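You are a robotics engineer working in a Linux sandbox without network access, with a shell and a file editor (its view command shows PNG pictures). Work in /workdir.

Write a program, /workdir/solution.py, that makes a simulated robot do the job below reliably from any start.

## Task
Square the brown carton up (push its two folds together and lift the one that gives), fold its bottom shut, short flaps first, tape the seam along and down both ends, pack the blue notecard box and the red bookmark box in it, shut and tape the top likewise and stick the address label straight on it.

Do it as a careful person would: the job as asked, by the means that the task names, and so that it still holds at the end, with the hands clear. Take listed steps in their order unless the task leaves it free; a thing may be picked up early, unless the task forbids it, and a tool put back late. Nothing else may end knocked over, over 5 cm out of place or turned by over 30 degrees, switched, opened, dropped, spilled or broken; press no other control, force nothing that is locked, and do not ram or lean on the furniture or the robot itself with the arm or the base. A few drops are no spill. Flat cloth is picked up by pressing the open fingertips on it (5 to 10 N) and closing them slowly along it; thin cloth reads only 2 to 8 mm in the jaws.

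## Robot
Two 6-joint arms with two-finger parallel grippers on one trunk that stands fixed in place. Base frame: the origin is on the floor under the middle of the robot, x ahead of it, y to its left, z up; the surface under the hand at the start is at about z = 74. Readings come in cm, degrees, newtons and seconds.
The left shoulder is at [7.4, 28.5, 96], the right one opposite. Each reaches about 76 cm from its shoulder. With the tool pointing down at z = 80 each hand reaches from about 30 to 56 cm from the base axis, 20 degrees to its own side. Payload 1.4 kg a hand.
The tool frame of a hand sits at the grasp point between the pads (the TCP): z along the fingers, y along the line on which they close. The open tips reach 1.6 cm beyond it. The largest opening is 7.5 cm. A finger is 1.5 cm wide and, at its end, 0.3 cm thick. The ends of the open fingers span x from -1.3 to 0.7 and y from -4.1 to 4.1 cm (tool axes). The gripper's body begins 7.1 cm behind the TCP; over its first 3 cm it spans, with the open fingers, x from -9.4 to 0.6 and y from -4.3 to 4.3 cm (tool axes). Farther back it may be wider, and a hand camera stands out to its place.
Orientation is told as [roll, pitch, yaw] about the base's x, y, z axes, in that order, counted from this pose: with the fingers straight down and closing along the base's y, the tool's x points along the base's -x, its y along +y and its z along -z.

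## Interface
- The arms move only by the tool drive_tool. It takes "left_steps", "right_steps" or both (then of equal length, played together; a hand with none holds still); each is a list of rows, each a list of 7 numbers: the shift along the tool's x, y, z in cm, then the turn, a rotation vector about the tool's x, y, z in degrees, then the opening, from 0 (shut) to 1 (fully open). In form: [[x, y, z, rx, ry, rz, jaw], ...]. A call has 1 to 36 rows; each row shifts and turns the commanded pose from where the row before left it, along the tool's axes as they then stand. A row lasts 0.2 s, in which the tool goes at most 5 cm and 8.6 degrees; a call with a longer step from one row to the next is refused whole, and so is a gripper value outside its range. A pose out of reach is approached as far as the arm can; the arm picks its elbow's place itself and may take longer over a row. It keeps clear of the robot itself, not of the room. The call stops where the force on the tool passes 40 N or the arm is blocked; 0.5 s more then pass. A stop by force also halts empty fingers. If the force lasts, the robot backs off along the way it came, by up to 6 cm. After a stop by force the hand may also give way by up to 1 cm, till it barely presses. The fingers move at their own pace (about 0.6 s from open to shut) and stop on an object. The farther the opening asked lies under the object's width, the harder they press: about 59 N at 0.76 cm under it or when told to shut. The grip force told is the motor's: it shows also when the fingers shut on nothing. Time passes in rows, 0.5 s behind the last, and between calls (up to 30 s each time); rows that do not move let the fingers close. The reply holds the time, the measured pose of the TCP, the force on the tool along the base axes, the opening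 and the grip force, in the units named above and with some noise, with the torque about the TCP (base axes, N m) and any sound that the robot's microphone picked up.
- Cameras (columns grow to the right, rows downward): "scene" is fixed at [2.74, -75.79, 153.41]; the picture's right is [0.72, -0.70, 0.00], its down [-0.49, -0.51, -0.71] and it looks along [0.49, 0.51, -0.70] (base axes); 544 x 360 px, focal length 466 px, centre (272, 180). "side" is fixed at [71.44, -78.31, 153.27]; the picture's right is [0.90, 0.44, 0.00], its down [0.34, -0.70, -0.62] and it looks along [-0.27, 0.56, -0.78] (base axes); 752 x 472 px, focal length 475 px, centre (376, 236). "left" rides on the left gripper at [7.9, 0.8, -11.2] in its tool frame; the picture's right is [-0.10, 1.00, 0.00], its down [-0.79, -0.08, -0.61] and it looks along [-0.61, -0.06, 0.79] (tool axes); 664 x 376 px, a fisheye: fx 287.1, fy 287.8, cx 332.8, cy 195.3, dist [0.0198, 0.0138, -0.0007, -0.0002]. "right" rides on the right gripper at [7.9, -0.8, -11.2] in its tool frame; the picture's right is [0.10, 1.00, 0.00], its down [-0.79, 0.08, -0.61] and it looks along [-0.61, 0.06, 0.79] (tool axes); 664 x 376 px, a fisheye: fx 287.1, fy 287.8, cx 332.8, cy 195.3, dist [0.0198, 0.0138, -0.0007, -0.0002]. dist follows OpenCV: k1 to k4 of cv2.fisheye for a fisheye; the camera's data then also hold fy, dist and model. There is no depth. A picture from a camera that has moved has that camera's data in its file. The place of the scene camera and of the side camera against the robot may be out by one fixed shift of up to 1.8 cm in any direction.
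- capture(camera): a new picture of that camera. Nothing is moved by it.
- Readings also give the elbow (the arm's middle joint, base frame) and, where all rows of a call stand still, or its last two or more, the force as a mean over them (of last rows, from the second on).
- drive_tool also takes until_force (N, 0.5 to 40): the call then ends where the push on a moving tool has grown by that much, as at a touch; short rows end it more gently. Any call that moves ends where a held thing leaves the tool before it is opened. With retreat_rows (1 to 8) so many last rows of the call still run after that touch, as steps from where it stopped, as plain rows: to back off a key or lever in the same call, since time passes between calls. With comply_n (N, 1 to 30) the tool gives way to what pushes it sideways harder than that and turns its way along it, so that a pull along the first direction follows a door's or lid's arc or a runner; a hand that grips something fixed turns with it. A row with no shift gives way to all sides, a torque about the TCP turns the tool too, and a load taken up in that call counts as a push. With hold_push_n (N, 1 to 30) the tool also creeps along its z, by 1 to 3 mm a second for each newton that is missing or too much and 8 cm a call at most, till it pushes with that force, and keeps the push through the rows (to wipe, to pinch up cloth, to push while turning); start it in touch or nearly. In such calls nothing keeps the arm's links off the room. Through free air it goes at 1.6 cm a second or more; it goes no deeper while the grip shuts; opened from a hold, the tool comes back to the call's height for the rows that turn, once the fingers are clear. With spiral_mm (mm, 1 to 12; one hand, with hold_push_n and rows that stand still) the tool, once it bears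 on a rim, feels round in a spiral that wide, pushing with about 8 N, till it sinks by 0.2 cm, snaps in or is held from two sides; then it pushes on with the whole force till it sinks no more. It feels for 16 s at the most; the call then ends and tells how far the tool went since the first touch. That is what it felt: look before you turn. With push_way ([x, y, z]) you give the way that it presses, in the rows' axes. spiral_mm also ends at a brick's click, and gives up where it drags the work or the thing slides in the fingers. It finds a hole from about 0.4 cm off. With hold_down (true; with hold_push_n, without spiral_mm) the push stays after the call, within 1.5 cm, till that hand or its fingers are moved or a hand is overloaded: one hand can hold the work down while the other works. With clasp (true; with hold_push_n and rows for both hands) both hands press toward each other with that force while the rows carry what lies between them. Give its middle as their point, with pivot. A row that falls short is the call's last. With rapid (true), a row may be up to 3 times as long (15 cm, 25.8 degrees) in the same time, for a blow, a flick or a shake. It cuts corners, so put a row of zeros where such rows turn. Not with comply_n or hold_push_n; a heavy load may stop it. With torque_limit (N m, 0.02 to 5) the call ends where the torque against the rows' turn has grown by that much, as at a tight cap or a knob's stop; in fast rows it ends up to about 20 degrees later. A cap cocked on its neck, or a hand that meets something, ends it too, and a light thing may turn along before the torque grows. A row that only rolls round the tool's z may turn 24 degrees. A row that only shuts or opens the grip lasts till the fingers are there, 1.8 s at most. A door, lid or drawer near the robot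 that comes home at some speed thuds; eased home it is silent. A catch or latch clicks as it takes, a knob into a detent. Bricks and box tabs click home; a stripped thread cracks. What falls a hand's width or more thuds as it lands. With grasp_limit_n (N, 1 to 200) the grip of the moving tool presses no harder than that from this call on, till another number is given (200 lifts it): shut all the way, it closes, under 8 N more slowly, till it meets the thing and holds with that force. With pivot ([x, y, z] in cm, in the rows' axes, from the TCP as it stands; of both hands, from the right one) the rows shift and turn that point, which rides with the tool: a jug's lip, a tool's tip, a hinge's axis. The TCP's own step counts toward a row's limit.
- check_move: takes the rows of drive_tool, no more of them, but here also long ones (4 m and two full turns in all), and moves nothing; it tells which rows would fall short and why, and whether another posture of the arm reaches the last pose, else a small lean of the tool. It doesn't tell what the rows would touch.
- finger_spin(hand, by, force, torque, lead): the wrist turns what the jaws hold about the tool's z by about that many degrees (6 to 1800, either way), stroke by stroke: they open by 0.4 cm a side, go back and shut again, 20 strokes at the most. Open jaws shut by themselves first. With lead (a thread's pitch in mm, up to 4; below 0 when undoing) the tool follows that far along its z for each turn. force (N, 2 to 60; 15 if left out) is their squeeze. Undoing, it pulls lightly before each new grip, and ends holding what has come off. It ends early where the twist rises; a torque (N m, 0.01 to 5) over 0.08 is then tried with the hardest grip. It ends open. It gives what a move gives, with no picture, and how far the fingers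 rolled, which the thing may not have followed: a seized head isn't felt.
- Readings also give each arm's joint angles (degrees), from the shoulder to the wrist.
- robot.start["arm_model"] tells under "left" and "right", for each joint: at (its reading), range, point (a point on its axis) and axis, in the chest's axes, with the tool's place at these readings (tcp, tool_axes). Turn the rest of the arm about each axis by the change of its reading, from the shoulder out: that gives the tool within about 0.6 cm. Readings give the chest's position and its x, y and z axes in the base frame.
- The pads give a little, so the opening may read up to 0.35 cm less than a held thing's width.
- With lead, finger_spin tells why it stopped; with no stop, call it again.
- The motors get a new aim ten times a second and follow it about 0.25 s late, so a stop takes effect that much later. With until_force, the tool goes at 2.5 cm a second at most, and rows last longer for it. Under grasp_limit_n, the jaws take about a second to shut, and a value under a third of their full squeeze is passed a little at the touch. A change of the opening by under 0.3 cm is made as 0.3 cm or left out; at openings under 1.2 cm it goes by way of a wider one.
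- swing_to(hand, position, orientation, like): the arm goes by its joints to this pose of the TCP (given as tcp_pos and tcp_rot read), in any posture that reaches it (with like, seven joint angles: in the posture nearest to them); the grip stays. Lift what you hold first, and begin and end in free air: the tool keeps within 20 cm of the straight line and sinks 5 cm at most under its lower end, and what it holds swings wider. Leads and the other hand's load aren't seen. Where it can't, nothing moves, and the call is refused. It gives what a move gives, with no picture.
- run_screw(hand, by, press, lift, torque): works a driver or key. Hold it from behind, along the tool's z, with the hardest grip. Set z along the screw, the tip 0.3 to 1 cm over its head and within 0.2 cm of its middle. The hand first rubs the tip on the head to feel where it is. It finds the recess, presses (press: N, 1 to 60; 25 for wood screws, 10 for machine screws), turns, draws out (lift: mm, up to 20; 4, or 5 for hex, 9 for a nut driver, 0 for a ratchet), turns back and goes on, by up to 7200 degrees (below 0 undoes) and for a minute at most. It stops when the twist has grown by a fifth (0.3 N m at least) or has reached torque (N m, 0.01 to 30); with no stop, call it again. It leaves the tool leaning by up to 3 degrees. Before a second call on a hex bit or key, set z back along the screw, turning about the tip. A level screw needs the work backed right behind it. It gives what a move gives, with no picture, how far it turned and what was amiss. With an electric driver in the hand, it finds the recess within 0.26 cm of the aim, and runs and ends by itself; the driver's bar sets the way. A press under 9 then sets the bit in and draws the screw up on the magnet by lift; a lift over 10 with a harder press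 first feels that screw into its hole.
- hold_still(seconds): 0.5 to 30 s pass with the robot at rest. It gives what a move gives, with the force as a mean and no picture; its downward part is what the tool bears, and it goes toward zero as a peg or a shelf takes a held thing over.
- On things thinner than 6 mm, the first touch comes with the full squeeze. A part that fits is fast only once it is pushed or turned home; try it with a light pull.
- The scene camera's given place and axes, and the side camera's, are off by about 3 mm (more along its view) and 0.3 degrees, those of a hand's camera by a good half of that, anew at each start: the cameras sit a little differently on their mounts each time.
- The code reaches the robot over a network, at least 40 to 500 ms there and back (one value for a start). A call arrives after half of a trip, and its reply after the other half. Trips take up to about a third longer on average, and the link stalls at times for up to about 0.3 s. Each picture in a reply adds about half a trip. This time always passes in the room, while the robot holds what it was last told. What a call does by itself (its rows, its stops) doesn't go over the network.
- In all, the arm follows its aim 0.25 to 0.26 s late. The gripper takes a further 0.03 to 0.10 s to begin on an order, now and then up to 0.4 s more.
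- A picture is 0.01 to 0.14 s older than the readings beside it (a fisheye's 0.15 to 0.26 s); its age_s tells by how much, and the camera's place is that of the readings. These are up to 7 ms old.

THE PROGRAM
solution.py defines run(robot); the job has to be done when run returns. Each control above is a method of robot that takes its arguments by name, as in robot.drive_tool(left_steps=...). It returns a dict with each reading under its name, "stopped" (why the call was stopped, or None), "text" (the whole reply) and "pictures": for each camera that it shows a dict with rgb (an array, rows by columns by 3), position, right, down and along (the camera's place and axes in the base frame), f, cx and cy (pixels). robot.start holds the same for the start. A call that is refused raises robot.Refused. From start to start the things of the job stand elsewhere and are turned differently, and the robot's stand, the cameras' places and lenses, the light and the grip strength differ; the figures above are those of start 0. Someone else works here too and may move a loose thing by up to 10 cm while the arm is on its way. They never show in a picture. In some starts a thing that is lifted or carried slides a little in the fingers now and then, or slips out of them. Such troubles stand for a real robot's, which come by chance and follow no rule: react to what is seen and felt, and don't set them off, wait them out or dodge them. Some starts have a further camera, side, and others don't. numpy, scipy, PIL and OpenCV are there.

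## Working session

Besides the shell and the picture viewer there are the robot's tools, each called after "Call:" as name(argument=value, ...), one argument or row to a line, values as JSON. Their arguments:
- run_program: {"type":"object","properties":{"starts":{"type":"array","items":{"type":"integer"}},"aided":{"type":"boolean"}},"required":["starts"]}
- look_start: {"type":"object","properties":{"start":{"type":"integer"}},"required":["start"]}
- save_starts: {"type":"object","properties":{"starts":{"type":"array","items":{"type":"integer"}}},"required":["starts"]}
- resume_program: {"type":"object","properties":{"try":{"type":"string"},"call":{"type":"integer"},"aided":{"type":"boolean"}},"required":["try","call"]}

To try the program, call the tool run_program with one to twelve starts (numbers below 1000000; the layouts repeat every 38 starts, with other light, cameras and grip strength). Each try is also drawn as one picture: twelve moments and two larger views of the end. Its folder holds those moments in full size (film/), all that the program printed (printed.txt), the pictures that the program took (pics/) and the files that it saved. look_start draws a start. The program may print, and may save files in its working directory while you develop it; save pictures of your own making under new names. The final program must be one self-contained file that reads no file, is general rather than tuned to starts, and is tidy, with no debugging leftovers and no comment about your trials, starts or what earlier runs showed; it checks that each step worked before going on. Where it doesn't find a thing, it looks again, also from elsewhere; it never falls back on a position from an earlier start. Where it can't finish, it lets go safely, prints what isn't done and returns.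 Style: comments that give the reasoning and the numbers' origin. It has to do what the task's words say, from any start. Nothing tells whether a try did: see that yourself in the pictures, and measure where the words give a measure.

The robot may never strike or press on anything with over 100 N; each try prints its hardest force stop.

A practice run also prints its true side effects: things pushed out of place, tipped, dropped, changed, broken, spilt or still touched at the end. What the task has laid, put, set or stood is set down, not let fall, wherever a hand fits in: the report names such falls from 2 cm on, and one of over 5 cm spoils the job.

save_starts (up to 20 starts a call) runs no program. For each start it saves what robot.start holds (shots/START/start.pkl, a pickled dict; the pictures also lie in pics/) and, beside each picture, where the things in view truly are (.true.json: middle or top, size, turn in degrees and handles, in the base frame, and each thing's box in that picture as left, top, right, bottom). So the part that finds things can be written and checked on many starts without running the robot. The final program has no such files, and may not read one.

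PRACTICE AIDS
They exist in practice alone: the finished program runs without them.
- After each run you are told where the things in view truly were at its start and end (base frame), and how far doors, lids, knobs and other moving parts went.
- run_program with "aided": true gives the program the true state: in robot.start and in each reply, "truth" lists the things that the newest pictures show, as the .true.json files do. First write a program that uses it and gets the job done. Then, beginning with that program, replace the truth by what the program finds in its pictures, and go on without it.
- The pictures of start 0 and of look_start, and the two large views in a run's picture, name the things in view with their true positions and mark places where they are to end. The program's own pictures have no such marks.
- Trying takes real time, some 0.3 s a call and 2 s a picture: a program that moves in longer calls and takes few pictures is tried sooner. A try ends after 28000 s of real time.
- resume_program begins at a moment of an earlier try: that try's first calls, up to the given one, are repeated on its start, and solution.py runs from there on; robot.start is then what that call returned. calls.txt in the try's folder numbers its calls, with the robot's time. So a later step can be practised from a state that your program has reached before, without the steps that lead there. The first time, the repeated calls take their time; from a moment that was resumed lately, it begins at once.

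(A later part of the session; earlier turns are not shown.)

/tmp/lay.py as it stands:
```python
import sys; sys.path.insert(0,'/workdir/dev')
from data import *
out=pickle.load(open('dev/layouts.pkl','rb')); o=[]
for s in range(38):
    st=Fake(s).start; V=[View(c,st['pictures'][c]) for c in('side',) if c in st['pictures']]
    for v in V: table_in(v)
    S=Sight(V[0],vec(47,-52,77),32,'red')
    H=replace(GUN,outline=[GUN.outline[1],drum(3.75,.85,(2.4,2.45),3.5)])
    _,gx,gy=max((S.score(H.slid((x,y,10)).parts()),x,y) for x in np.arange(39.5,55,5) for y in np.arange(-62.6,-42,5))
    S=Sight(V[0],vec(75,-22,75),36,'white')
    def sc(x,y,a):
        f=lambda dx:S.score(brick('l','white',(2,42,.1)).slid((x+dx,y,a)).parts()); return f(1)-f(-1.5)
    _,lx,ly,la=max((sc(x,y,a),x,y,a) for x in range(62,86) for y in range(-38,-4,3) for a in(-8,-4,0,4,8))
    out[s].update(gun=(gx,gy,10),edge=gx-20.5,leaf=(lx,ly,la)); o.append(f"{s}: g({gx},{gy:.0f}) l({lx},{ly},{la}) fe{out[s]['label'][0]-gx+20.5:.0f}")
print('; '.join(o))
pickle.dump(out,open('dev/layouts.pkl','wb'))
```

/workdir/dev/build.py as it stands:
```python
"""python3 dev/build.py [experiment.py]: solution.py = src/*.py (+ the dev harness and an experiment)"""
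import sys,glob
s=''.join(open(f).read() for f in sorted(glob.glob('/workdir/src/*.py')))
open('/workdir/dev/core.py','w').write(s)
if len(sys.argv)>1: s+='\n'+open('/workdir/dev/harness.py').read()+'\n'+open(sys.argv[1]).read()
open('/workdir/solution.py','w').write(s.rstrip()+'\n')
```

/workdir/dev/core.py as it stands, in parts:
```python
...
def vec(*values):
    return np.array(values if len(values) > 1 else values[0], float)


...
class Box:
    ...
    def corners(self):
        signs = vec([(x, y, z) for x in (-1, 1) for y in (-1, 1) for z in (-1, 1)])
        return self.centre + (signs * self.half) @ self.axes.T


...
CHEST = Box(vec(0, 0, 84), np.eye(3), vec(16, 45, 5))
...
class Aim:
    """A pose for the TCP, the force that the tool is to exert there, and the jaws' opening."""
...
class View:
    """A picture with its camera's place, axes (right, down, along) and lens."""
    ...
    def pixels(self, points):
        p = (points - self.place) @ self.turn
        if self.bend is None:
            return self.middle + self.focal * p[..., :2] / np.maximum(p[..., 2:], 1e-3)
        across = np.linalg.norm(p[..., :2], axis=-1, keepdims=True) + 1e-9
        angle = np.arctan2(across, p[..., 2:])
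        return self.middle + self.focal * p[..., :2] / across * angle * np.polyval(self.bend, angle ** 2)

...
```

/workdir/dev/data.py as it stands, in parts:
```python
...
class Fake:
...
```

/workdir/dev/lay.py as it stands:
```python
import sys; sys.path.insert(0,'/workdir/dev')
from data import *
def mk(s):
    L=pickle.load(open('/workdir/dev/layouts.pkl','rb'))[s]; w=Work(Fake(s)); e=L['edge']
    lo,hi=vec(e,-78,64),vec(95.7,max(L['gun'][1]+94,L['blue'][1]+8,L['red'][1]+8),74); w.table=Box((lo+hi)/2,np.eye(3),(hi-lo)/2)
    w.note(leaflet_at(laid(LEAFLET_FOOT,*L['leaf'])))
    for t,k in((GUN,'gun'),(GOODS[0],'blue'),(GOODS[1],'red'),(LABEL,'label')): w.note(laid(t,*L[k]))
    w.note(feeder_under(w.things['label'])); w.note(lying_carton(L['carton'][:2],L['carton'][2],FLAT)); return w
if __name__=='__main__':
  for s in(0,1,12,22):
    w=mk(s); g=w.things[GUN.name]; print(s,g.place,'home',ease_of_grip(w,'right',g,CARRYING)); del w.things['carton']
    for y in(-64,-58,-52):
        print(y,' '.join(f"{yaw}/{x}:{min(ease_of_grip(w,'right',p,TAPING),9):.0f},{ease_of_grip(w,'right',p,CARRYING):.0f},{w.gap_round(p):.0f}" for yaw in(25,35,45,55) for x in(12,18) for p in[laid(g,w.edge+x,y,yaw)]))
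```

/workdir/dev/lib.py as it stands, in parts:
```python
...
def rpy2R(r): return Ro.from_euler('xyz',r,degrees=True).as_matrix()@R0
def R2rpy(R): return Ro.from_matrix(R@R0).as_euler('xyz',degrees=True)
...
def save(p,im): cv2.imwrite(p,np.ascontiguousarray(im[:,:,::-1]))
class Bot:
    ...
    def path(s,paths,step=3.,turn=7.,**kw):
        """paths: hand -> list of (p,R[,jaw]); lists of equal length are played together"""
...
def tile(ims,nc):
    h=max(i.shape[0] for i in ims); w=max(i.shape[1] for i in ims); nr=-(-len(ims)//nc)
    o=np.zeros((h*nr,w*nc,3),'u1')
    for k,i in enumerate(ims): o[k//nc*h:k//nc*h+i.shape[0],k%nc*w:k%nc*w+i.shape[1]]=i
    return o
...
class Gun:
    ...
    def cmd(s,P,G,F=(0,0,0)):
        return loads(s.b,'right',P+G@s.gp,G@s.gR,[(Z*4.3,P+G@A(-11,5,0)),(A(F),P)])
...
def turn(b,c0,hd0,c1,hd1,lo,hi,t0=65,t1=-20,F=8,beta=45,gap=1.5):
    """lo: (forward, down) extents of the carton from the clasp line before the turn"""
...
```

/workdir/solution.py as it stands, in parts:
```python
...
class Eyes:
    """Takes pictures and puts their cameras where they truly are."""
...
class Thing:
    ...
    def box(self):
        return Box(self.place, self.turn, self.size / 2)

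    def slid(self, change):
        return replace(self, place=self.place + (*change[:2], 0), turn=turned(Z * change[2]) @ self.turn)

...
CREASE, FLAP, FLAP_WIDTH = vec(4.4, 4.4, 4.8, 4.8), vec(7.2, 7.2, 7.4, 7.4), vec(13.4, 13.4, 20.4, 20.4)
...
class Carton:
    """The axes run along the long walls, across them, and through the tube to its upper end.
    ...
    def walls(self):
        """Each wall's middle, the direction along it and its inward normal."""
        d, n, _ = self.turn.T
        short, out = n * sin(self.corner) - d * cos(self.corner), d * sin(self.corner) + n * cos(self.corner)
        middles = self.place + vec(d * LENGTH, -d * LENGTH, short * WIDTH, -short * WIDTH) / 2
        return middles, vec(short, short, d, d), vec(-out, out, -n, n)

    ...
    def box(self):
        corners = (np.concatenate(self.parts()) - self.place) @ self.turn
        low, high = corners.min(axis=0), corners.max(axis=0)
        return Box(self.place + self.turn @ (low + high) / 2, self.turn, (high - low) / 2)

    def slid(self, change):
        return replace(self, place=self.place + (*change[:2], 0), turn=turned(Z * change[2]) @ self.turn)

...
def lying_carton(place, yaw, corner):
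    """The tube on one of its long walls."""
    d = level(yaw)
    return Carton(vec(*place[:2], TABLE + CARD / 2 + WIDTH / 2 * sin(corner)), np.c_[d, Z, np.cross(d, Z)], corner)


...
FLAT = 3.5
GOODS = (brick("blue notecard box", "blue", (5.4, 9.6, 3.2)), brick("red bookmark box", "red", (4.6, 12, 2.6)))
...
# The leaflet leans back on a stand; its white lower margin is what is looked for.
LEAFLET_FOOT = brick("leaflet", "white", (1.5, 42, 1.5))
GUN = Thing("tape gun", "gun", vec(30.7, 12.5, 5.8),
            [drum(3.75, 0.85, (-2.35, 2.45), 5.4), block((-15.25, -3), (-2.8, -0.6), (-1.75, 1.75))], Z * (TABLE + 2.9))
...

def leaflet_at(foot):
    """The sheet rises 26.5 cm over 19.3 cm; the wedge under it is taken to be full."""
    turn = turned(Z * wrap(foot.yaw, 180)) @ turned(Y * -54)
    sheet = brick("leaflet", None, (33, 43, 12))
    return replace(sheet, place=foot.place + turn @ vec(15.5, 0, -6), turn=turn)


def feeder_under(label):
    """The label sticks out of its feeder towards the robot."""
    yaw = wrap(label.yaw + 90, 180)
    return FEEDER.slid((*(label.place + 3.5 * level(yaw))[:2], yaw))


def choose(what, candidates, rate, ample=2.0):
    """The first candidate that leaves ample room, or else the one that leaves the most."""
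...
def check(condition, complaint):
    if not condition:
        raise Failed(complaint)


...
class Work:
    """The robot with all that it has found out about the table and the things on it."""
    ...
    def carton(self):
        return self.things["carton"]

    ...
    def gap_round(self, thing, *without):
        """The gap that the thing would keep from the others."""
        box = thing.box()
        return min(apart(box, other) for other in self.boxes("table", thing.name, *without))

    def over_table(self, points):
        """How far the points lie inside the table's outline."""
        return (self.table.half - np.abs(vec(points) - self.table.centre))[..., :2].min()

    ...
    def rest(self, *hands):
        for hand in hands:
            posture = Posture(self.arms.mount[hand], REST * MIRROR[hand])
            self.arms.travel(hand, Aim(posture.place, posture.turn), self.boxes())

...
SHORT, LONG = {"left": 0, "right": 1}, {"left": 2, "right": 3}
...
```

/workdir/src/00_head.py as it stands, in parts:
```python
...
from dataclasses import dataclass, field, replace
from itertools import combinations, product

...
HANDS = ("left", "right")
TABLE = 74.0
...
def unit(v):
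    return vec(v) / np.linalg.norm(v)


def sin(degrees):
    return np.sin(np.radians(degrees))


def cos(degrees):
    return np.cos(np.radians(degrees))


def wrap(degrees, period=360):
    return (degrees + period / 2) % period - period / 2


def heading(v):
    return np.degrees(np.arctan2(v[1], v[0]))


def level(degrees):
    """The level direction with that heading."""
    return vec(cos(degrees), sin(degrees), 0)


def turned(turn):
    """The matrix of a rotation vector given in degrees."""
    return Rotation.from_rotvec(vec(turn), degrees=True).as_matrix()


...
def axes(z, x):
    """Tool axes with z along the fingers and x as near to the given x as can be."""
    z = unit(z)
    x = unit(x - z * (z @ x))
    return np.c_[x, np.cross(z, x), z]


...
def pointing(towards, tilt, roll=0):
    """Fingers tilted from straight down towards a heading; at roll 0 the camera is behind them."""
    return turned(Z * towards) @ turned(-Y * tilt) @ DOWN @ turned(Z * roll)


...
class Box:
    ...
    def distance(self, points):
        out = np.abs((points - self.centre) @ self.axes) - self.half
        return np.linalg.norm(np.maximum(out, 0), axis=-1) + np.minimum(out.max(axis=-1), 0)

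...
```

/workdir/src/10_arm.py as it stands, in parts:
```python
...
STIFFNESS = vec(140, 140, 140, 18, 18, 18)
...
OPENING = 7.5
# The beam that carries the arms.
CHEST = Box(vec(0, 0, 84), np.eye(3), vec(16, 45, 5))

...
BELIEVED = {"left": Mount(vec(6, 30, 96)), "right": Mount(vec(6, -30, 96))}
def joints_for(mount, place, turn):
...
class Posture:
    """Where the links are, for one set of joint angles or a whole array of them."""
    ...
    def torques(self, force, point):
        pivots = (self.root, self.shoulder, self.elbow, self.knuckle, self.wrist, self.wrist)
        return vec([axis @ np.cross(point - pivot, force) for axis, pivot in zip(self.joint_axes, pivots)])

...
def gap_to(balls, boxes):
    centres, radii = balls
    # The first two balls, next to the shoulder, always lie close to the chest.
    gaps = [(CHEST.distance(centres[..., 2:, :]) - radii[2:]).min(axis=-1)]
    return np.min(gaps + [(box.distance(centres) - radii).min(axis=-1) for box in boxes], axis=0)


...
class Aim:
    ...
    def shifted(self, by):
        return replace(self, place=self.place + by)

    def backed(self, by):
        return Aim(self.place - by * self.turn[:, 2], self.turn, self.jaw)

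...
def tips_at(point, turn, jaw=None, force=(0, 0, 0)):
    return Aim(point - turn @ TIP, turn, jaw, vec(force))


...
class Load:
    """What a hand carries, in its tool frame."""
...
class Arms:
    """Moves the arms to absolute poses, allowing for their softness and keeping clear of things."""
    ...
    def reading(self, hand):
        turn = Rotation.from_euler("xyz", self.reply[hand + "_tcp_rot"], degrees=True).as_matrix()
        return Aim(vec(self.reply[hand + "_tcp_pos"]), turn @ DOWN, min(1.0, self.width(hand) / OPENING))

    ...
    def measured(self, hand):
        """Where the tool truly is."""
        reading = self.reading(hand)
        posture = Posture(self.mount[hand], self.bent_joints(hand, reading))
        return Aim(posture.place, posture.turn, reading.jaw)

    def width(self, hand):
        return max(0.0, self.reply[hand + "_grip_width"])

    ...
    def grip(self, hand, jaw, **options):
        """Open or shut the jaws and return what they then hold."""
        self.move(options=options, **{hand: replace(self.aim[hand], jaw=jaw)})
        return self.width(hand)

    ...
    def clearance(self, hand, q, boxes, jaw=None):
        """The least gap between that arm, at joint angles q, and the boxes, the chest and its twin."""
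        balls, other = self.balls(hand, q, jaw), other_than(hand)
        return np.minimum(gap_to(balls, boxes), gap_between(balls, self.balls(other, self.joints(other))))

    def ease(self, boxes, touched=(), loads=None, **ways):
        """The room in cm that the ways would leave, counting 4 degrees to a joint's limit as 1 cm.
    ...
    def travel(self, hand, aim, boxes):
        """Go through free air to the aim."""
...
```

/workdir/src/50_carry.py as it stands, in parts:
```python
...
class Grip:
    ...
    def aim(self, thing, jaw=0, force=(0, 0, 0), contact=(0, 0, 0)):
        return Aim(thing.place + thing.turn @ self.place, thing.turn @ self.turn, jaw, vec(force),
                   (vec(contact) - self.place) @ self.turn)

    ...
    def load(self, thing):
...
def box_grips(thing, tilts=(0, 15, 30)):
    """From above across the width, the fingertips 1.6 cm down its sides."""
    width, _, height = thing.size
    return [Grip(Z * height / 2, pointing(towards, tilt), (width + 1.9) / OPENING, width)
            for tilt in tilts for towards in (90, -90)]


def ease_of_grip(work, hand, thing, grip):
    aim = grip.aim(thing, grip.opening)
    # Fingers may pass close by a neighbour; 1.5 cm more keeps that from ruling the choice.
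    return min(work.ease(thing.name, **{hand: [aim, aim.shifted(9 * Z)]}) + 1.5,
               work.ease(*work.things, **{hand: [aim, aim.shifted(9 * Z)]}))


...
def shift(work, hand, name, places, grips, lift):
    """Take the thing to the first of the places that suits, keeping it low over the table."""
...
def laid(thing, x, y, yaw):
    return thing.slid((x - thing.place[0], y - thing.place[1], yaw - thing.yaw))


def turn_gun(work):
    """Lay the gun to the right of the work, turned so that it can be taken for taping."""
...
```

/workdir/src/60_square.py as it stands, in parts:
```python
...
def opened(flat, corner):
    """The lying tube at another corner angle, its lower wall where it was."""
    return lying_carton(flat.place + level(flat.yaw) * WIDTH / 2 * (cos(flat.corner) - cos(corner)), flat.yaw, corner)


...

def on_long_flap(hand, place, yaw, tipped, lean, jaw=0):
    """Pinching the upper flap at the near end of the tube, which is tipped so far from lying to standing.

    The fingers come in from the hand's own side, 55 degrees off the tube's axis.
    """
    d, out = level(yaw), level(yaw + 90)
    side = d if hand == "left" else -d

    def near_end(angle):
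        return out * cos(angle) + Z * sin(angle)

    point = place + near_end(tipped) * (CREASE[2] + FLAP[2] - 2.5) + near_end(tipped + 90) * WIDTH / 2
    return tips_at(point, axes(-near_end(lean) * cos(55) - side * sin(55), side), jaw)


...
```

```bash
cd /workdir; cat > /tmp/w5.py <<'E'
import sys; sys.path.insert(0,'/workdir/dev')
from lay import *
ims=[]
for s,cam in((21,'side'),(33,'side'),(5,'side'),(29,'side')):
    v=View(cam,Fake(s).start['pictures'][cam]); im=v.rgb.copy(); C=CHEST.corners(); P=v.pixels(C).astype(int)
    for i,j in combinations(range(8),2):
        if bin(i^j).count('1')==1: cv2.line(im,tuple(map(int,P[i])),tuple(map(int,P[j])),(0,255,0),1)
    c=v.pixels(vec(8,-10,88)).astype(int); im=np.pad(im,((200,200),(200,200),(0,0)))[c[1]+80:c[1]+320,c[0]+40:c[0]+360]
    ims.append(cv2.resize((255*(im/255.)**.6).astype('u1'),None,fx=2,fy=2,interpolation=cv2.INTER_CUBIC))
lib.save('v/a.png',lib.tile(ims,2))
E
python3 /tmp/w5.py
```

```text
(no output)
```

View /workdir/v/a.png

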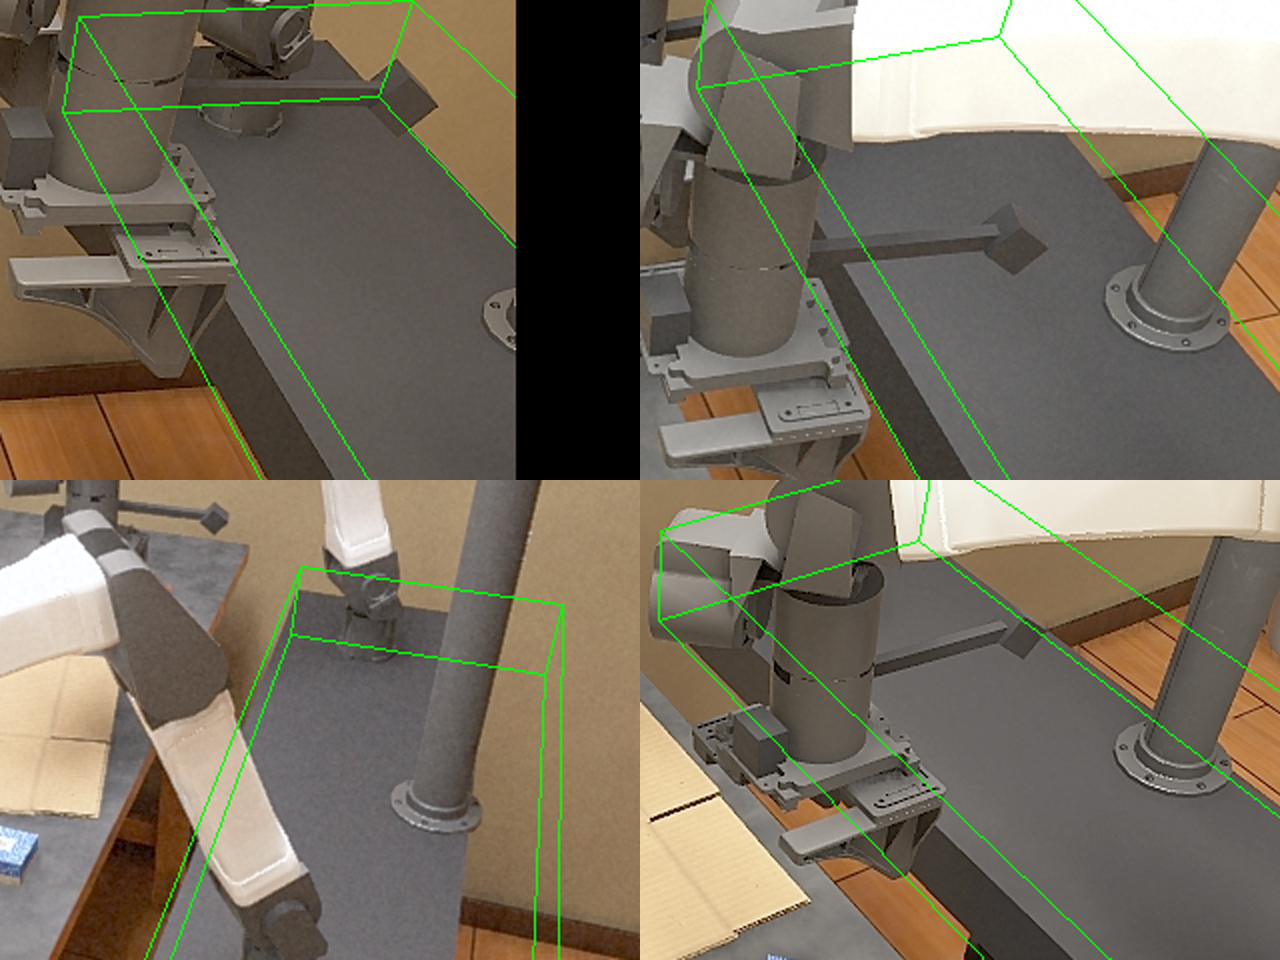

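```bash
cd /workdir; python3 - <<'E'
p='src/10_arm.py'; s=open(p).read()
s=s.replace('''# The beam that carries the arms.
CHEST = Box(vec(0, 0, 84), np.eye(3), vec(16, 45, 5))''','''# The beam that carries the arms, and the mast on it.
TRUNK = (Box(vec(0, 0, 84), np.eye(3), vec(15, 45, 5)), Box(vec(-6, 0, 130), np.eye(3), vec(4, 4, 45)))''')
s=s.replace('''close to the chest.
    gaps = [(CHEST.distance(centres[..., 2:, :]) - radii[2:]).min(axis=-1)]''','''close to the trunk.
    gaps = [(box.distance(centres[..., 2:, :]) - radii[2:]).min(axis=-1) for box in TRUNK]''').replace('the boxes, the chest and its twin','the boxes, the trunk and its twin')
open(p,'w').write(s)

p='src/60_square.py'; s=open(p).read()
a=s.index('def on_long_flap(')
s=s[:a]+'''def tipped(place, yaw, angle, corner):
    """The tube with its near end raised from lying (0 degrees) to standing (90)."""
    d = level(yaw)
    return Carton(place, turned(-d * -angle) @ np.c_[d, Z, np.cross(d, Z)], corner)


def raising(lying, standing):
    """The carton on its way from lying to standing, 1.5 cm clear of the table."""
    way = []
    for k in np.linspace(0, 1, 7):
        place = lying.place + k * (standing.place - lying.place)
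        place[2] = TABLE + 1.5 + (standing.place[2] - TABLE) * sin(90 * k) + (lying.place[2] - TABLE) * cos(90 * k)
        way.append(replace(tipped(place, lying.yaw + k * wrap(standing.yaw - lying.yaw), 90 * k, lying.corner),
                           upper=lying.upper))
    return way


def pinching_long(carton, hand, droop, jaw=0):
    """On the uppermost flap at the near end, from the hand's own side, 55 degrees off the tube's axis.

    While the tube lies, the fingers point down by droop more than it, to keep the hand off the trunk.
    """
    d, n, u = carton.turn.T
    side = d if hand == "left" else -d
    point = carton.walls()[0][2] - (CREASE[2] + FLAP[2] - 2.5) * u
    return tips_at(point, axes((u * cos(droop) - n * sin(droop)) * cos(55) - side * sin(55), side), jaw)


def standing_way(hand, lying, standing):
    """Aims for: the open fingers off the flap, on it, the raising, setting down, drawing off."""
    first, poses = pinching_long(lying, hand, 20, 0.5), raising(lying, standing)
    way = [pinching_long(pose, hand, droop) for pose, droop in zip(poses, np.linspace(20, -2, len(poses)))]
    last = way[-1].shifted(-1.7 * Z)
    return [first.shifted(1.5 * Z - 5.5 * lying.turn[:, 2]), first, *way, last, replace(last, jaw=0.5).backed(6)]


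def stand_up(work, places):
    """Raise the lying tube by a long flap and stand it at the first of the places that suits."""
    arms, lying = work.arms, work.carton

    def rate(candidate):
        standing, hand = candidate
        return min(work.ease("carton", **{hand: standing_way(hand, lying, standing)}),
                   *(work.gap_round(pose) + 0.5 for pose in raising(lying, standing)[1:]))

    standing, hand = choose("stand the carton up", ((place, hand) for place in places for hand in HANDS), rate)
    off, on, *way, down, away = standing_way(hand, lying, standing)
    work.travel(**{hand: off})
    arms.move(**{hand: on})
    check(0.05 < arms.grip(hand, 0) < 1, "the fingers have missed the flap")
    arms.load[hand] = Load(1.0, (lying.place - on.place) @ on.turn)
    arms.move(turn=5, **{hand: way})
    arms.move(step=1, **{hand: down})
    arms.load[hand] = Load()
    arms.grip(hand, 0.5)
    arms.move(**{hand: away})
    # The lower long wall is now the near one.
    work.note(replace(standing, corner=180 - lying.corner))


def pressing(flat, towards, force):
    """The open fingertips on the middle of the flat carton, where they hold better than the table."""
    return tips_at(vec(*flat.place[:2], TABLE + 1.1), pointing(flat.yaw + towards, 10), 1, -force * Z)


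def drag(work, goal, towards):
    arms, flat = work.arms, work.carton
    work.travel(right=pressing(flat, towards, 0).shifted(6 * Z))
    arms.move(step=1.5, right=pressing(flat, towards, 9))
    change = vec(*(goal.place - flat.place)[:2], wrap(goal.yaw - flat.yaw))
    arms.move(step=1, turn=4, right=[pressing(flat.slid(k * change), towards, 9) for k in np.linspace(0, 1, 8)])
    arms.move(right=[pressing(goal, towards, 0), pressing(goal, towards, 0).shifted(7 * Z)])
    work.note(goal)
'''
s=s.replace('turned(-d * -angle)','turned(d * angle)')
open(p,'w').write(s)

p='src/50_carry.py'; s=open(p).read()
s+='''

def clear_goods(work):
    """Move each box, where needed, to the left of the work and within easy reach of the left hand."""
    def handy(thing):
        return (thing.box().corners()[:, 1].min() > 11 and
                max(ease_of_grip(work, "left", thing, grip) for grip in box_grips(thing, [0])) > 2)

    # The one farther left goes first, as it may be in the other's way.
    for thing in sorted((work.things[good.name] for good in GOODS), key=lambda thing: -thing.place[1]):
        if not handy(thing):
            spots = sorted(product(work.edge + np.arange(6, 26, 3), range(16, 40, 3), (90, 45, 0, 135)),
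                           key=lambda spot: np.linalg.norm(spot[:2] - thing.place[:2]))
            places = (laid(thing, x, y, thing.yaw + wrap(yaw - thing.yaw, 180)) for x, y, yaw in spots)
            places = [place for place in places if work.over_table(place.box().corners()) > 1.5
                      and work.gap_round(place) > 3]
            shift(work, "left", thing.name, list(islice(filter(handy, places), 12)), box_grips(thing), lift=4.5)
'''
open(p,'w').write(s)
p='src/00_head.py'; s=open(p).read(); s=s.replace('combinations, product','combinations, islice, product'); open(p,'w').write(s)
E
cat > dev/harness.py <<'E'
# ================= dev harness (never part of the final program) =================
import sys,os,glob,pickle,copy,dataclasses,time
sys.path.insert(0,'/workdir/dev')
import lib
np.set_printoptions(precision=2,suppress=True,linewidth=170)
LIVE=os.getcwd().startswith('/workdir/runs')
def freeze(o):
    if dataclasses.is_dataclass(o) or isinstance(o,View): return ('__dc__',type(o).__name__,freeze(vars(o)))
    if isinstance(o,dict): return {k:freeze(v) for k,v in o.items()}
    if isinstance(o,(list,tuple)): return type(o)(freeze(v) for v in o)
    return o
def thaw(o):
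    if isinstance(o,tuple) and len(o)==3 and isinstance(o[0],str) and o[0]=='__dc__':
        c=globals()[o[1]]; x=c.__new__(c); x.__dict__.update(thaw(o[2])); return x
    if isinstance(o,dict): return {k:thaw(v) for k,v in o.items()}
    if isinstance(o,(list,tuple)): return type(o)(thaw(v) for v in o)
    return o
def state(w):
    cut=lambda o,*k:{n:v for n,v in vars(o).items() if n not in k}
    return freeze((cut(w,'robot','arms','eyes'),cut(w.arms,'robot','reply','random'),cut(w.eyes,'robot','arms')))
class Spy:
    def __init__(s,robot):
        s.robot=robot; s.start=robot.start; s.Refused=robot.Refused; s.T={}; s.work=None; s.r=robot.start; s.n=0; s.off=np.zeros(3); s.note(robot.start)
    def note(s,r):
        for t in r.get('truth',[]) or []: s.T[t['name']]=t
        if 't' in r: s.r=r
        if LIVE and s.work:
            with open('states.pkl','ab') as f: pickle.dump((s.n,{k:v for k,v in s.r.items() if k not in('pictures','text','truth')},s.T,s.off,state(s.work)),f)
        if r.get('stopped'): print(f'   #{s.n} STOP',r['stopped'])
        if r.get('heard'): print(f'   #{s.n} HEARD',r['heard'])
        for k in r:
            if 'reach' in k or 'short' in k: print(f'   #{s.n} SHORT',k,r[k])
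        return r
    def __getattr__(s,n):
        def call(**kw): r=getattr(s.robot,n)(**kw); s.n+=1; return s.note(r)
        return call
def states(run,start='*'):
    o={}
    with open(glob.glob(f'/workdir/runs/{run:03d}_start{start}')[0]+'/states.pkl','rb') as f:
        while True:
            try: x=pickle.load(f); o[x[0]]=x
            except EOFError: return o
def begin(robot,run=None,call=None,start='*'):
    global S,ARMS,W
    if LIVE: sys.stdout=open('log.txt','w',buffering=1)
    S=Spy(robot)
    if run is None: W=Work(S)
    else:
        S.n,r,T,S.off,stt=states(run,start)[call]; S.T={**T,**S.T}
        if not LIVE: robot.resume(r,thaw(stt)[1]['command']); S.start=S.r=robot.start
        W=Work.__new__(Work); W.robot=S; W.arms=Arms(S); W.eyes=Eyes.__new__(Eyes); W.eyes.robot,W.eyes.arms=S,W.arms
        for o,d in zip((W,W.arms,W.eyes),thaw(stt)): o.__dict__.update(d)
    S.work=W; ARMS=W.arms
    take=W.eyes.take
    def keep(c):
        v=take(c)
        if LIVE and W.table is not None:
            os.makedirs('views',exist_ok=True); d={k:x for k,x in vars(v).items() if k!='rgb'}; d['hidden']=np.packbits(v.hidden); d['rgb']=cv2.imencode('.png',v.rgb)[1]
            pickle.dump(d,open(f'views/{S.n:04d}_{c}.pkl','wb'))
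        return v
    Eyes.take_=getattr(Eyes,'take_',Eyes.take); take=lambda c:Eyes.take_(W.eyes,c); Eyes.take=lambda s,c:keep(c)
    return W
def mark(tag):
    S.note({}); print(f"== {tag}: call {S.n} t={S.r['t']:.0f} cpu={time.process_time():.0f}")
def cap(*cs):
    if not LIVE: return
    return [W.eyes.take(c) for c in cs if c in HANDS or c in W.eyes.fixed]
def f1(v): return '['+' '.join(f'{x:.1f}' for x in v)+']'
NAMES={'tape gun':'red tape gun','label':'address label'}
def offset():
    S.off=np.mean([W.things[n].place-S.T[NAMES.get(n,n)]['centre'] for n in(GUN.name,GOODS[0].name,GOODS[1].name) if NAMES.get(n,n) in S.T] or [np.zeros(3)],axis=0)*(1,1,0); print('offset',f1(S.off))
def tr(n):
    t=S.T.get(NAMES.get(n,n)); k=W.things[n]
    if t: print('  ',n,'believed',f1(k.place),f'{k.yaw:.0f}','true',f1(vec(t['centre'])+S.off),t.get('yaw'),'tilt',t.get('tilt'))
def tframe():
    """truth: centre, long axis d (right->left wall), n (front->back), u (bottom->top)"""
    g=lambda n:vec(S.T['brown carton '+n]['centre'])+S.off
    L,R=g('left wall'),g('right wall'); c=(L+R)/2
    return c,unit(L-R),unit(g('back wall')-c),-unit(S.T['brown carton back wall']['axis'])
def ang(n): return S.T['brown carton '+n]['now']
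def st(tag='',hands=HANDS,carton=True):
    o=f'#{S.n} {tag}'
    if carton and 'brown carton right wall' in S.T and 'brown carton left wall' in S.T and 'brown carton back wall' in S.T:
        c,d,n,u=tframe(); g=lambda n:f"{S.T.get('brown carton '+n,{}).get('now',np.nan):.0f}"
        o+=f" c{f1(c)} hd{heading(d):.0f} dz{d[2]:.2f} th{np.degrees(np.arctan2(-u[2],u@np.cross(d,Z))):.0f} sh{g('left wall')} B:"+','.join(g(w+' bottom flap') for w in('left','right','front','back'))+' T:'+','.join(g(w+' top flap') for w in('left','right','front','back'))
    for h in([hands] if isinstance(hands,str) else hands):
        m=ARMS.measured(h)
        o+=f" {h[0].upper()} e{f1(m.tip-ARMS.aim[h].tip)} F{f1(push(h))} w{S.r[h+'_grip_width']:.1f}"
    print(o)
def bel():
    k=W.carton; print('   believed',f1(k.place),f'hd{k.yaw:.0f} corner{k.corner:.0f}',k.upper.round(),k.lower.round())
def push(h):
    """force that the tool exerts at its tip, from how far the joints trail the command"""
    m,c=ARMS.reading(h),ARMS.command[h]; q=joints_for(BELIEVED[h],m.place,m.turn); P=Posture(BELIEVED[h],q)
    tau=(joints_for(BELIEVED[h],c.place,c.turn)-q)*STIFFNESS
    J=vec([P.torques(e,m.place+m.turn@ARMS.aim[h].contact) for e in np.eye(3)]).T; w=1/vec(100,100,100,30,30,30)
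    return np.linalg.lstsq(J*w[:,None],tau*w,rcond=None)[0]
def trace(hands=HANDS):
    """log the state after every call of Arms.move"""
    Arms.move_=getattr(Arms,'move_',Arms.move)
    def move(s,*a,**k):
        r=Arms.move_(s,*a,**k)
        if hands and sys._getframe(1).f_code.co_name!='travel': st(sys._getframe(1).f_code.co_name[:8],[h for h in hands if h in k])
        return r
    Arms.move=move
def tapes(): print('  ',[{k:v for k,v in t.items() if k!='box'} for n,t in S.T.items() if 'tape' in n and n!='red tape gun'])
E
cat > dev/mock.py <<'E'
"""dry run of solution.py without physics: python3 dev/mock.py LAYOUT... [-v]   (a resumed experiment ignores LAYOUT)"""
import sys,runpy,pickle,os,io,contextlib,traceback,time; sys.path.insert(0,'/workdir/dev')
import numpy as np, lib
from scipy.spatial.transform import Rotation as Ro
class Refused(Exception): pass
class Mock:
    Refused=Refused
    def __init__(s,n):
        s.start=pickle.load(open(f'/workdir/shots/{n}/start.pkl','rb')); s.r=dict(s.start); s.n=s.rows=s.pics=0
        s.cmd={h:(np.array(s.r[h+'_tcp_pos']),lib.rpy2R(s.r[h+'_tcp_rot'])) for h in('left','right')}
    def resume(s,r,command):
        s.start={**s.start,**r}; s.r=dict(s.start); s.cmd={h:(a.place,a.turn) for h,a in command.items()}
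    def rep(s):
        s.n+=1; s.r=dict(s.r); s.r['t']+=1
        for h,(p,R) in s.cmd.items(): s.r[h+'_tcp_pos']=list(p); s.r[h+'_tcp_rot']=list(lib.R2rpy(R))
        s.r['stopped']=None; return s.r
    def drive_tool(s,left_steps=None,right_steps=None,**kw):
        s.rows+=len(left_steps or right_steps)
        assert not(left_steps and right_steps) or len(left_steps)==len(right_steps)
        for h,rows in(('left',left_steps),('right',right_steps)):
            if rows is None: continue
            assert 1<=len(rows)<=36
            p,R=s.cmd[h]
            for r in rows:
                r=np.array(r); assert np.linalg.norm(r[:3])<=5 and np.linalg.norm(r[3:6])<=8.6 and 0<=r[6]<=1,r
                p=p+R@r[:3]; R=R@Ro.from_rotvec(r[3:6],degrees=True).as_matrix()
            s.r[h+'_grip_width']=7.5*r[6]; s.cmd[h]=(p,R)
        return s.rep()
    def hold_still(s,seconds): return s.rep()
os.makedirs('/tmp/mock',exist_ok=True); os.chdir('/tmp/mock')
args=[a for a in sys.argv[1:] if a!='-v']
for n in(range(38) if args==['all'] else map(int,args or ['0'])):
    G={'__name__':'sol'}; sys.modules['sol']=type(sys)('sol'); exec(compile(open('/workdir/solution.py').read(),'/workdir/solution.py','exec'),G); g=type('g',(),G); m=Mock(n); W=G['Work']
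    def survey(w):
        L=pickle.load(open('/workdir/dev/layouts.pkl','rb'))[n]; laid=G['laid']
        lo,hi=np.array((L['edge'],-78,64.)),np.array((95.7,max(L['gun'][1]+94,L['blue'][1]+8,L['red'][1]+8),74)); w.table=G['Box']((lo+hi)/2,np.eye(3),(hi-lo)/2)
        w.note(G['leaflet_at'](laid(G['LEAFLET_FOOT'],*L['leaf'])))
        for t,k in((G['GUN'],'gun'),(G['GOODS'][0],'blue'),(G['GOODS'][1],'red'),(G['LABEL'],'label')): w.note(laid(t,*L[k]))
        w.note(G['feeder_under'](w.things['label'])); w.note(G['lying_carton'](L['carton'][:2],L['carton'][2],G['FLAT'])); w.rest('left','right')
    def picture(s,*c): m.pics+=len(c); return []
    G['survey']=survey; W.picture=picture; W.fit=lambda s,t,*a,**k:t; check=G['check']; choose=G['choose']; notes=[]
    G['check']=lambda ok,why: check(ok,why) if 'no room' in why else None
    def spy(what,c,rate,*a,**k):
        t=time.time(); r=choose(what,c,rate,*a,**k); e=rate(r)
        if e<min(1.5,k.get('ample',9)) or time.time()-t>5: notes.append(f'{what}={e:.1f}/{time.time()-t:.0f}s')
        return r
    G['choose']=spy; G['MOCK']=True; t=time.time(); out=io.StringIO(); res='ok'
    with contextlib.redirect_stdout(sys.stdout if '-v' in sys.argv else out):
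        try: G['run'](m)
        except Exception as e: res=f'{type(e).__name__} {e} @'+'>'.join(f'{f.name}:{f.lineno}' for f in traceback.extract_tb(e.__traceback__)[1:] if 'solution' in f.filename)
    say=[l for l in out.getvalue().splitlines() if l.startswith(('Not done','Trying','>'))]
    print(n,res,f'{m.n}c {m.rows}r {m.pics}p {time.time()-t:.0f}s',*notes,*say)
E
cat > x/e.py <<'E'
def run(robot):
    w=begin(robot); survey(w); offset(); mark('surveyed'); trace(('right',))
    turn_gun(w); cap('scene'); tr(GUN.name); mark('gun')
    clear_goods(w); cap('scene'); [tr(g.name) for g in GOODS]; mark('goods'); bel()
    f=w.carton; drag(w,lying_carton((f.place[0]-4,f.place[1]),f.yaw-45,FLAT),-160); cap('scene'); bel(); st()
E
python3 dev/build.py x/e.py; python3 dev/mock.py 18 -v | tail -n 12
```

```text
#19 put
#20 put
#21 grip
#22 put
== goods: call 22 t=22 cpu=1
   believed [52.9 -18.1 74.6] hd-179 corner4 [0. 0. 0. 0.] [0. 0. 0. 0.]
#24 drag R e[-2.1 -0.5 -3.1] F[-0.0 0.0 0.0] w7.5
#25 drag R e[-2.0 -0.7 -2.6] F[0.0 0.0 -0.0] w7.5
#26 drag R e[-0.0 -0.0 -0.0] F[0.0 0.0 -0.0] w7.5
   believed [48.9 -18.1 74.6] hd136 corner4 [0. 0. 0. 0.] [0. 0. 0. 0.]
#26  L e[-0.0 0.0 0.0] F[-0.0 -0.0 0.0] w7.3 R e[-0.0 -0.0 -0.0] F[0.0 0.0 -0.0] w7.5
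18 ok 26c 208r 2p 1s
```

Call:
run_program(
  starts=[18],
  aided=true,
)

```text
start 18: the program ran to its end; ended at 175 s after 87 calls; force stops 0; side effects: none; picture: runs/055_start18/film.png
truly, at the start (base frame, cm): brown carton middle [45.7, -18.2, 74.2], turned 1.0 degrees; blue notecard box middle [44.0, 5.3, 75.6], turned -154.0 degrees; brown carton inside top [45.8, -22.4, 81.6], turned 1.0 degrees; red bookmark box middle [40.8, 20.9, 75.3], turned 110.0 degrees; address label middle [59.3, 10.5, 81.5], turned -69.0 degrees; brown carton left wall middle [42.4, -18.3, 74.8], turned to 2.0 degrees (shut 90.0, open 0.0); brown carton left top flap middle [42.3, -10.2, 74.8], turned to 0.0 degrees (shut 90.0, open 0.0); brown carton left bottom flap middle [42.6, -26.4, 74.8], turned to 0.0 degrees (shut 90.0, open 0.0); brown carton front top flap middle [45.5, -9.7, 74.2], turned to 0.0 degrees (shut 90.0, open 0.0); brown carton front bottom flap middle [45.9, -26.7, 74.2], turned to 0.0 degrees (shut 90.0, open 0.0); label feeder middle [62.5, 11.8, 77.7], turned -69.0 degrees; brown carton back top flap middle [60.0, -9.4, 75.1], turned to 0.0 degrees (shut 90.0, open 0.0); brown carton back wall middle [60.2, -17.9, 75.1], turned to 178.0 degrees (shut 90.0, open 0.0); brown carton back bottom flap middle [60.3, -26.4, 75.1], turned to 0.0 degrees (shut 90.0, open 0.0); brown carton right top flap middle [63.3, -9.8, 74.4], turned to -0.0 degrees (shut 90.0, open 0.0); red tape gun middle [49.5, -47.6, 76.9], turned 10.0 degrees
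truly, at the end (base frame, cm): brown carton middle [45.7, -18.2, 74.2], turned 1.0 degrees; blue notecard box middle [52.6, 28.5, 75.6], turned -180.0 degrees; brown carton inside top [45.8, -22.4, 81.6], turned 1.0 degrees; red bookmark box middle [40.8, 20.9, 75.3], turned 110.0 degrees; address label middle [59.3, 10.5, 81.5], turned -69.0 degrees; brown carton left wall middle [42.4, -18.3, 74.8], turned to 2.0 degrees (shut 90.0, open 0.0); brown carton front top flap middle [45.5, -9.7, 74.2], turned to 0.0 degrees (shut 90.0, open 0.0); brown carton front bottom flap middle [45.9, -26.7, 74.2], turned to 0.0 degrees (shut 90.0, open 0.0); brown carton left top flap middle [42.3, -10.1, 74.8], turned to 0.0 degrees (shut 90.0, open 0.0); brown carton left bottom flap middle [42.6, -26.4, 74.8], turned to 0.0 degrees (shut 90.0, open 0.0); brown carton back wall middle [60.2, -17.9, 75.1], turned to 178.0 degrees (shut 90.0, open 0.0); brown carton back top flap middle [60.0, -9.4, 75.1], turned to 0.0 degrees (shut 90.0, open 0.0); brown carton back bottom flap middle [60.3, -26.4, 75.1], turned to 0.0 degrees (shut 90.0, open 0.0); brown carton right top flap middle [63.3, -9.8, 74.4], turned to -0.0 degrees (shut 90.0, open 0.0); label feeder middle [62.5, 11.8, 77.7], turned -69.0 degrees; carton leaflet middle [85.4, -17.8, 87.3], turned -88.0 degrees
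truly, parts that move: brown carton left wall turns from 90 (shut) to 0 (open) degrees: 2 at the start, 2 to 2 on the way, 2 at the end; brown carton left top flap turns from 90 (shut) to 0 (open) degrees: 0 at the start, 0 to 0 on the way, 0 at the end; brown carton left bottom flap turns from 90 (shut) to 0 (open) degrees: 0 at the start, 0 to 0 on the way, 0 at the end; brown carton front top flap turns from 90 (shut) to 0 (open) degrees: 0 at the start, 0 to 0 on the way, 0 at the end; brown carton front bottom flap turns from 90 (shut) to 0 (open) degrees: 0 at the start, 0 to 0 on the way, 0 at the end; brown carton back top flap turns from 90 (shut) to 0 (open) degrees: 0 at the start, 0 to 0 on the way, 0 at the end; brown carton back wall turns from 90 (shut) to 0 (open) degrees: 178 at the start, 178 to 178 on the way, 178 at the end; brown carton back bottom flap turns from 90 (shut) to 0 (open) degrees: 0 at the start, 0 to 0 on the way, 0 at the end
```

```bash
cd /workdir; ./lg; tail -n 3 $(ls -d runs/* | tail -1)/calls.txt | cut -c1-200
```

```text
offset [0.5 -0.2 0.0]
== surveyed: call 56 t=115 cpu=12
#60 pick R e[0.0 -0.2 0.2] F[0.4 0.2 -0.8] w5.2
#61 pick R e[0.1 -0.0 0.3] F[0.4 0.1 -1.0] w5.2
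#62 grip R e[0.0 -0.0 0.1] F[0.2 0.1 -0.5] w2.2
#63 shift R e[-0.0 0.0 -0.3] F[-0.3 0.1 5.7] w2.2
#64 carry R e[0.0 0.2 0.3] F[0.4 0.1 3.6] w2.2
#65 put R e[0.1 0.0 0.5] F[0.7 0.2 3.0] w2.2
#66 put R e[0.0 0.1 0.1] F[0.0 -0.1 -0.3] w2.2
#67 grip R e[0.0 0.1 0.0] F[-0.1 -0.0 -0.0] w5.3
#68 put R e[-0.1 0.3 -0.4] F[-0.4 -0.3 1.1] w5.3
   tape gun believed [44.0 -58.0 76.9] 30 true [43.8 -57.9 76.9] 30.0 tilt 0
== gun: call 69 t=143 cpu=12
#73 pick
#74 pick
#75 grip
#76 shift
#77 carry
#78 put
#79 put
#80 grip
#81 put
   blue notecard box believed [53.0 28.0 75.6] -0 true [53.1 28.3 75.6] -180.0 tilt 0
   red bookmark box believed [41.4 20.7 75.3] 109 true [41.3 20.7 75.3] 110.0 tilt 0
== goods: call 82 t=163 cpu=13
   believed [53.3 -18.3 74.6] hd-179 corner4 [0. 0. 0. 0.] [0. 0. 0. 0.]
#84 drag R e[-1.3 -0.1 -0.0] F[1.4 0.3 -10.0] w7.5
#85 drag R e[-0.1 -0.1 0.0] F[0.2 0.4 -9.3] w7.5
#86 drag R e[-0.1 0.1 -0.3] F[0.1 -0.3 1.0] w7.5
   believed [49.3 -18.3 74.6] hd136 corner4 [0. 0. 0. 0.] [0. 0. 0. 0.]
#87  L e[-0.0 -0.1 -0.3] F[-0.1 0.1 0.8] w7.3 R e[-0.1 0.1 -0.3] F[0.1 -0.3 1.0] w7.5
85 173.3 s drive_tool
86 175.1 s drive_tool
87 175.2 s capture
```

```bash
cd /workdir; ls runs/055_start18 runs/055_start18/film; python3 - <<'E'
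import sys; sys.path.insert(0,'dev')
from lib import *
import glob
fs=sorted(glob.glob('runs/055_start18/film/*'))
a=cv2.imread(fs[-1])[:,:,::-1]; print(a.shape)
save('v/a.png',tile([cv2.imread(f)[:,:,::-1] for f in fs[-2:]],2))
with open('runs/055_start18/states.pkl','rb') as f:
    try:
        while True:
            x=pickle.load(f)
            if x[0]>=83: print(x[0],{k[6:]:v for k,v in x[1].items() if k.startswith('right') and 'elbow' not in k})
    except EOFError: pass
E
```

```text
runs/055_start18:
calls.txt
film
film.png
log.txt
pics
printed.txt
solution.py
states.pkl
views

runs/055_start18/film:
00_0s.png
01_14s.png
02_33s.png
03_49s.png
04_68s.png
05_81s.png
06_102s.png
07_115s.png
08_138s.png
09_151s.png
10_173s.png
11_175s.png
(400, 640, 3)
83 {'tcp_pos': [52.61, -17.72, 83.3], 'tcp_rot': [2.7, -11.4, 19.3], 'wrist_force': [-4.0, -0.9, -1.1], 'wrist_torque': [0.01, 0.0, 0.05], 'grip_width': 7.48, 'gripper_force': 0.0, 'joint angles': [13.9, 52.8, 0.0, 60.7, 55.5, 86.2, -5.3], "joints allow a turn about the tool's z of": [120.0, -110.0]}
84 {'tcp_pos': [51.22, -18.15, 76.76], 'tcp_rot': [2.8, -8.2, 19.5], 'wrist_force': [-1.6, 0.5, 9.5], 'wrist_torque': [-0.24, -0.02, -0.05], 'grip_width': 7.48, 'gripper_force': 0.1, 'joint angles': [13.9, 57.4, 0.0, 67.4, 47.4, 86.4, -5.6], "joints allow a turn about the tool's z of": [120.0, -110.0]}
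85 {'tcp_pos': [48.44, -17.96, 76.89], 'tcp_rot': [3.1, -8.4, -25.8], 'wrist_force': [1.5, -1.3, 7.7], 'wrist_torque': [0.35, -0.08, 0.05], 'grip_width': 7.48, 'gripper_force': 0.1, 'joint angles': [13.3, 48.6, 0.0, 84.0, 38.9, 92.8, 38.7], "joints allow a turn about the tool's z of": [80.0, -160.0]}
86 {'tcp_pos': [48.53, -17.72, 83.65], 'tcp_rot': [2.4, -8.4, -25.6], 'wrist_force': [-0.5, -0.3, -0.9], 'wrist_torque': [0.03, 0.0, 0.01], 'grip_width': 7.48, 'gripper_force': 0.0, 'joint angles': [13.8, 43.2, 0.0, 77.1, 51.7, 93.4, 39.0], "joints allow a turn about the tool's z of": [80.0, -160.0]}
87 {'tcp_pos': [48.53, -17.72, 83.65], 'tcp_rot': [2.4, -8.4, -25.6], 'wrist_force': [-0.5, -0.3, -0.9], 'wrist_torque': [0.03, 0.0, 0.01], 'grip_width': 7.48, 'gripper_force': 0.0, 'joint angles': [13.8, 43.2, 0.0, 77.1, 51.7, 93.4, 39.0], "joints allow a turn about the tool's z of": [80.0, -160.0]}
```

View /workdir/v/a.png

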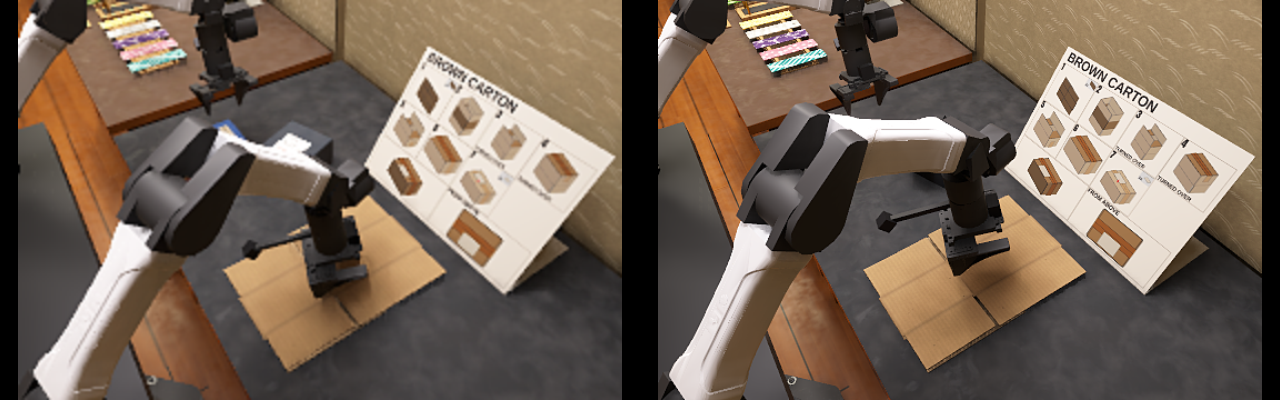

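```bash
cd /workdir; cat > x/e.py <<'E'
def run(robot):
    w=begin(robot,55,82); a=w.arms
    sg=1
    for name,s,u,jaw,tilt in(('left wall',10,0,0,10),('back wall',-3,0,0,10),('back wall',-3,0,0,40),('back wall',-3,0,1,10),('back flap',-3,-8,0,10),('left flap',10,-8,0,10),('left wall',10,0,1,10)):
        cap('scene'); c=vec(S.T['brown carton']['centre'])+S.off; d=-level(S.T['brown carton']['yaw']); uu=np.cross(d,Z)
        p=(c+d*(s-7.2)+uu*u)*(1,1,0)+Z*75.1; R=pointing(10,tilt)
        w.travel(right=tips_at(p+Z*4,R,jaw)); a.move(step=1,right=[tips_at(p,R,jaw),tips_at(p,R,jaw,-9*Z)]); st(name,'right',0)
        a.move(step=.5,right=tips_at(p-Y*4*sg,R,jaw,-9*Z)); st('  slid','right',0); cap('scene'); print('      moved',vec(S.T['brown carton']['centre'])+S.off-c,S.T['brown carton']['yaw'],S.r['right_wrist_force'])
        m=a.measured('right'); a.move(right=[Aim(m.place,R),Aim(m.place+Z*5,R)]); sg=-sg
E
python3 dev/build.py x/e.py; python3 dev/mock.py
```

```text
0 ok 28c 240r 0p 0s
```

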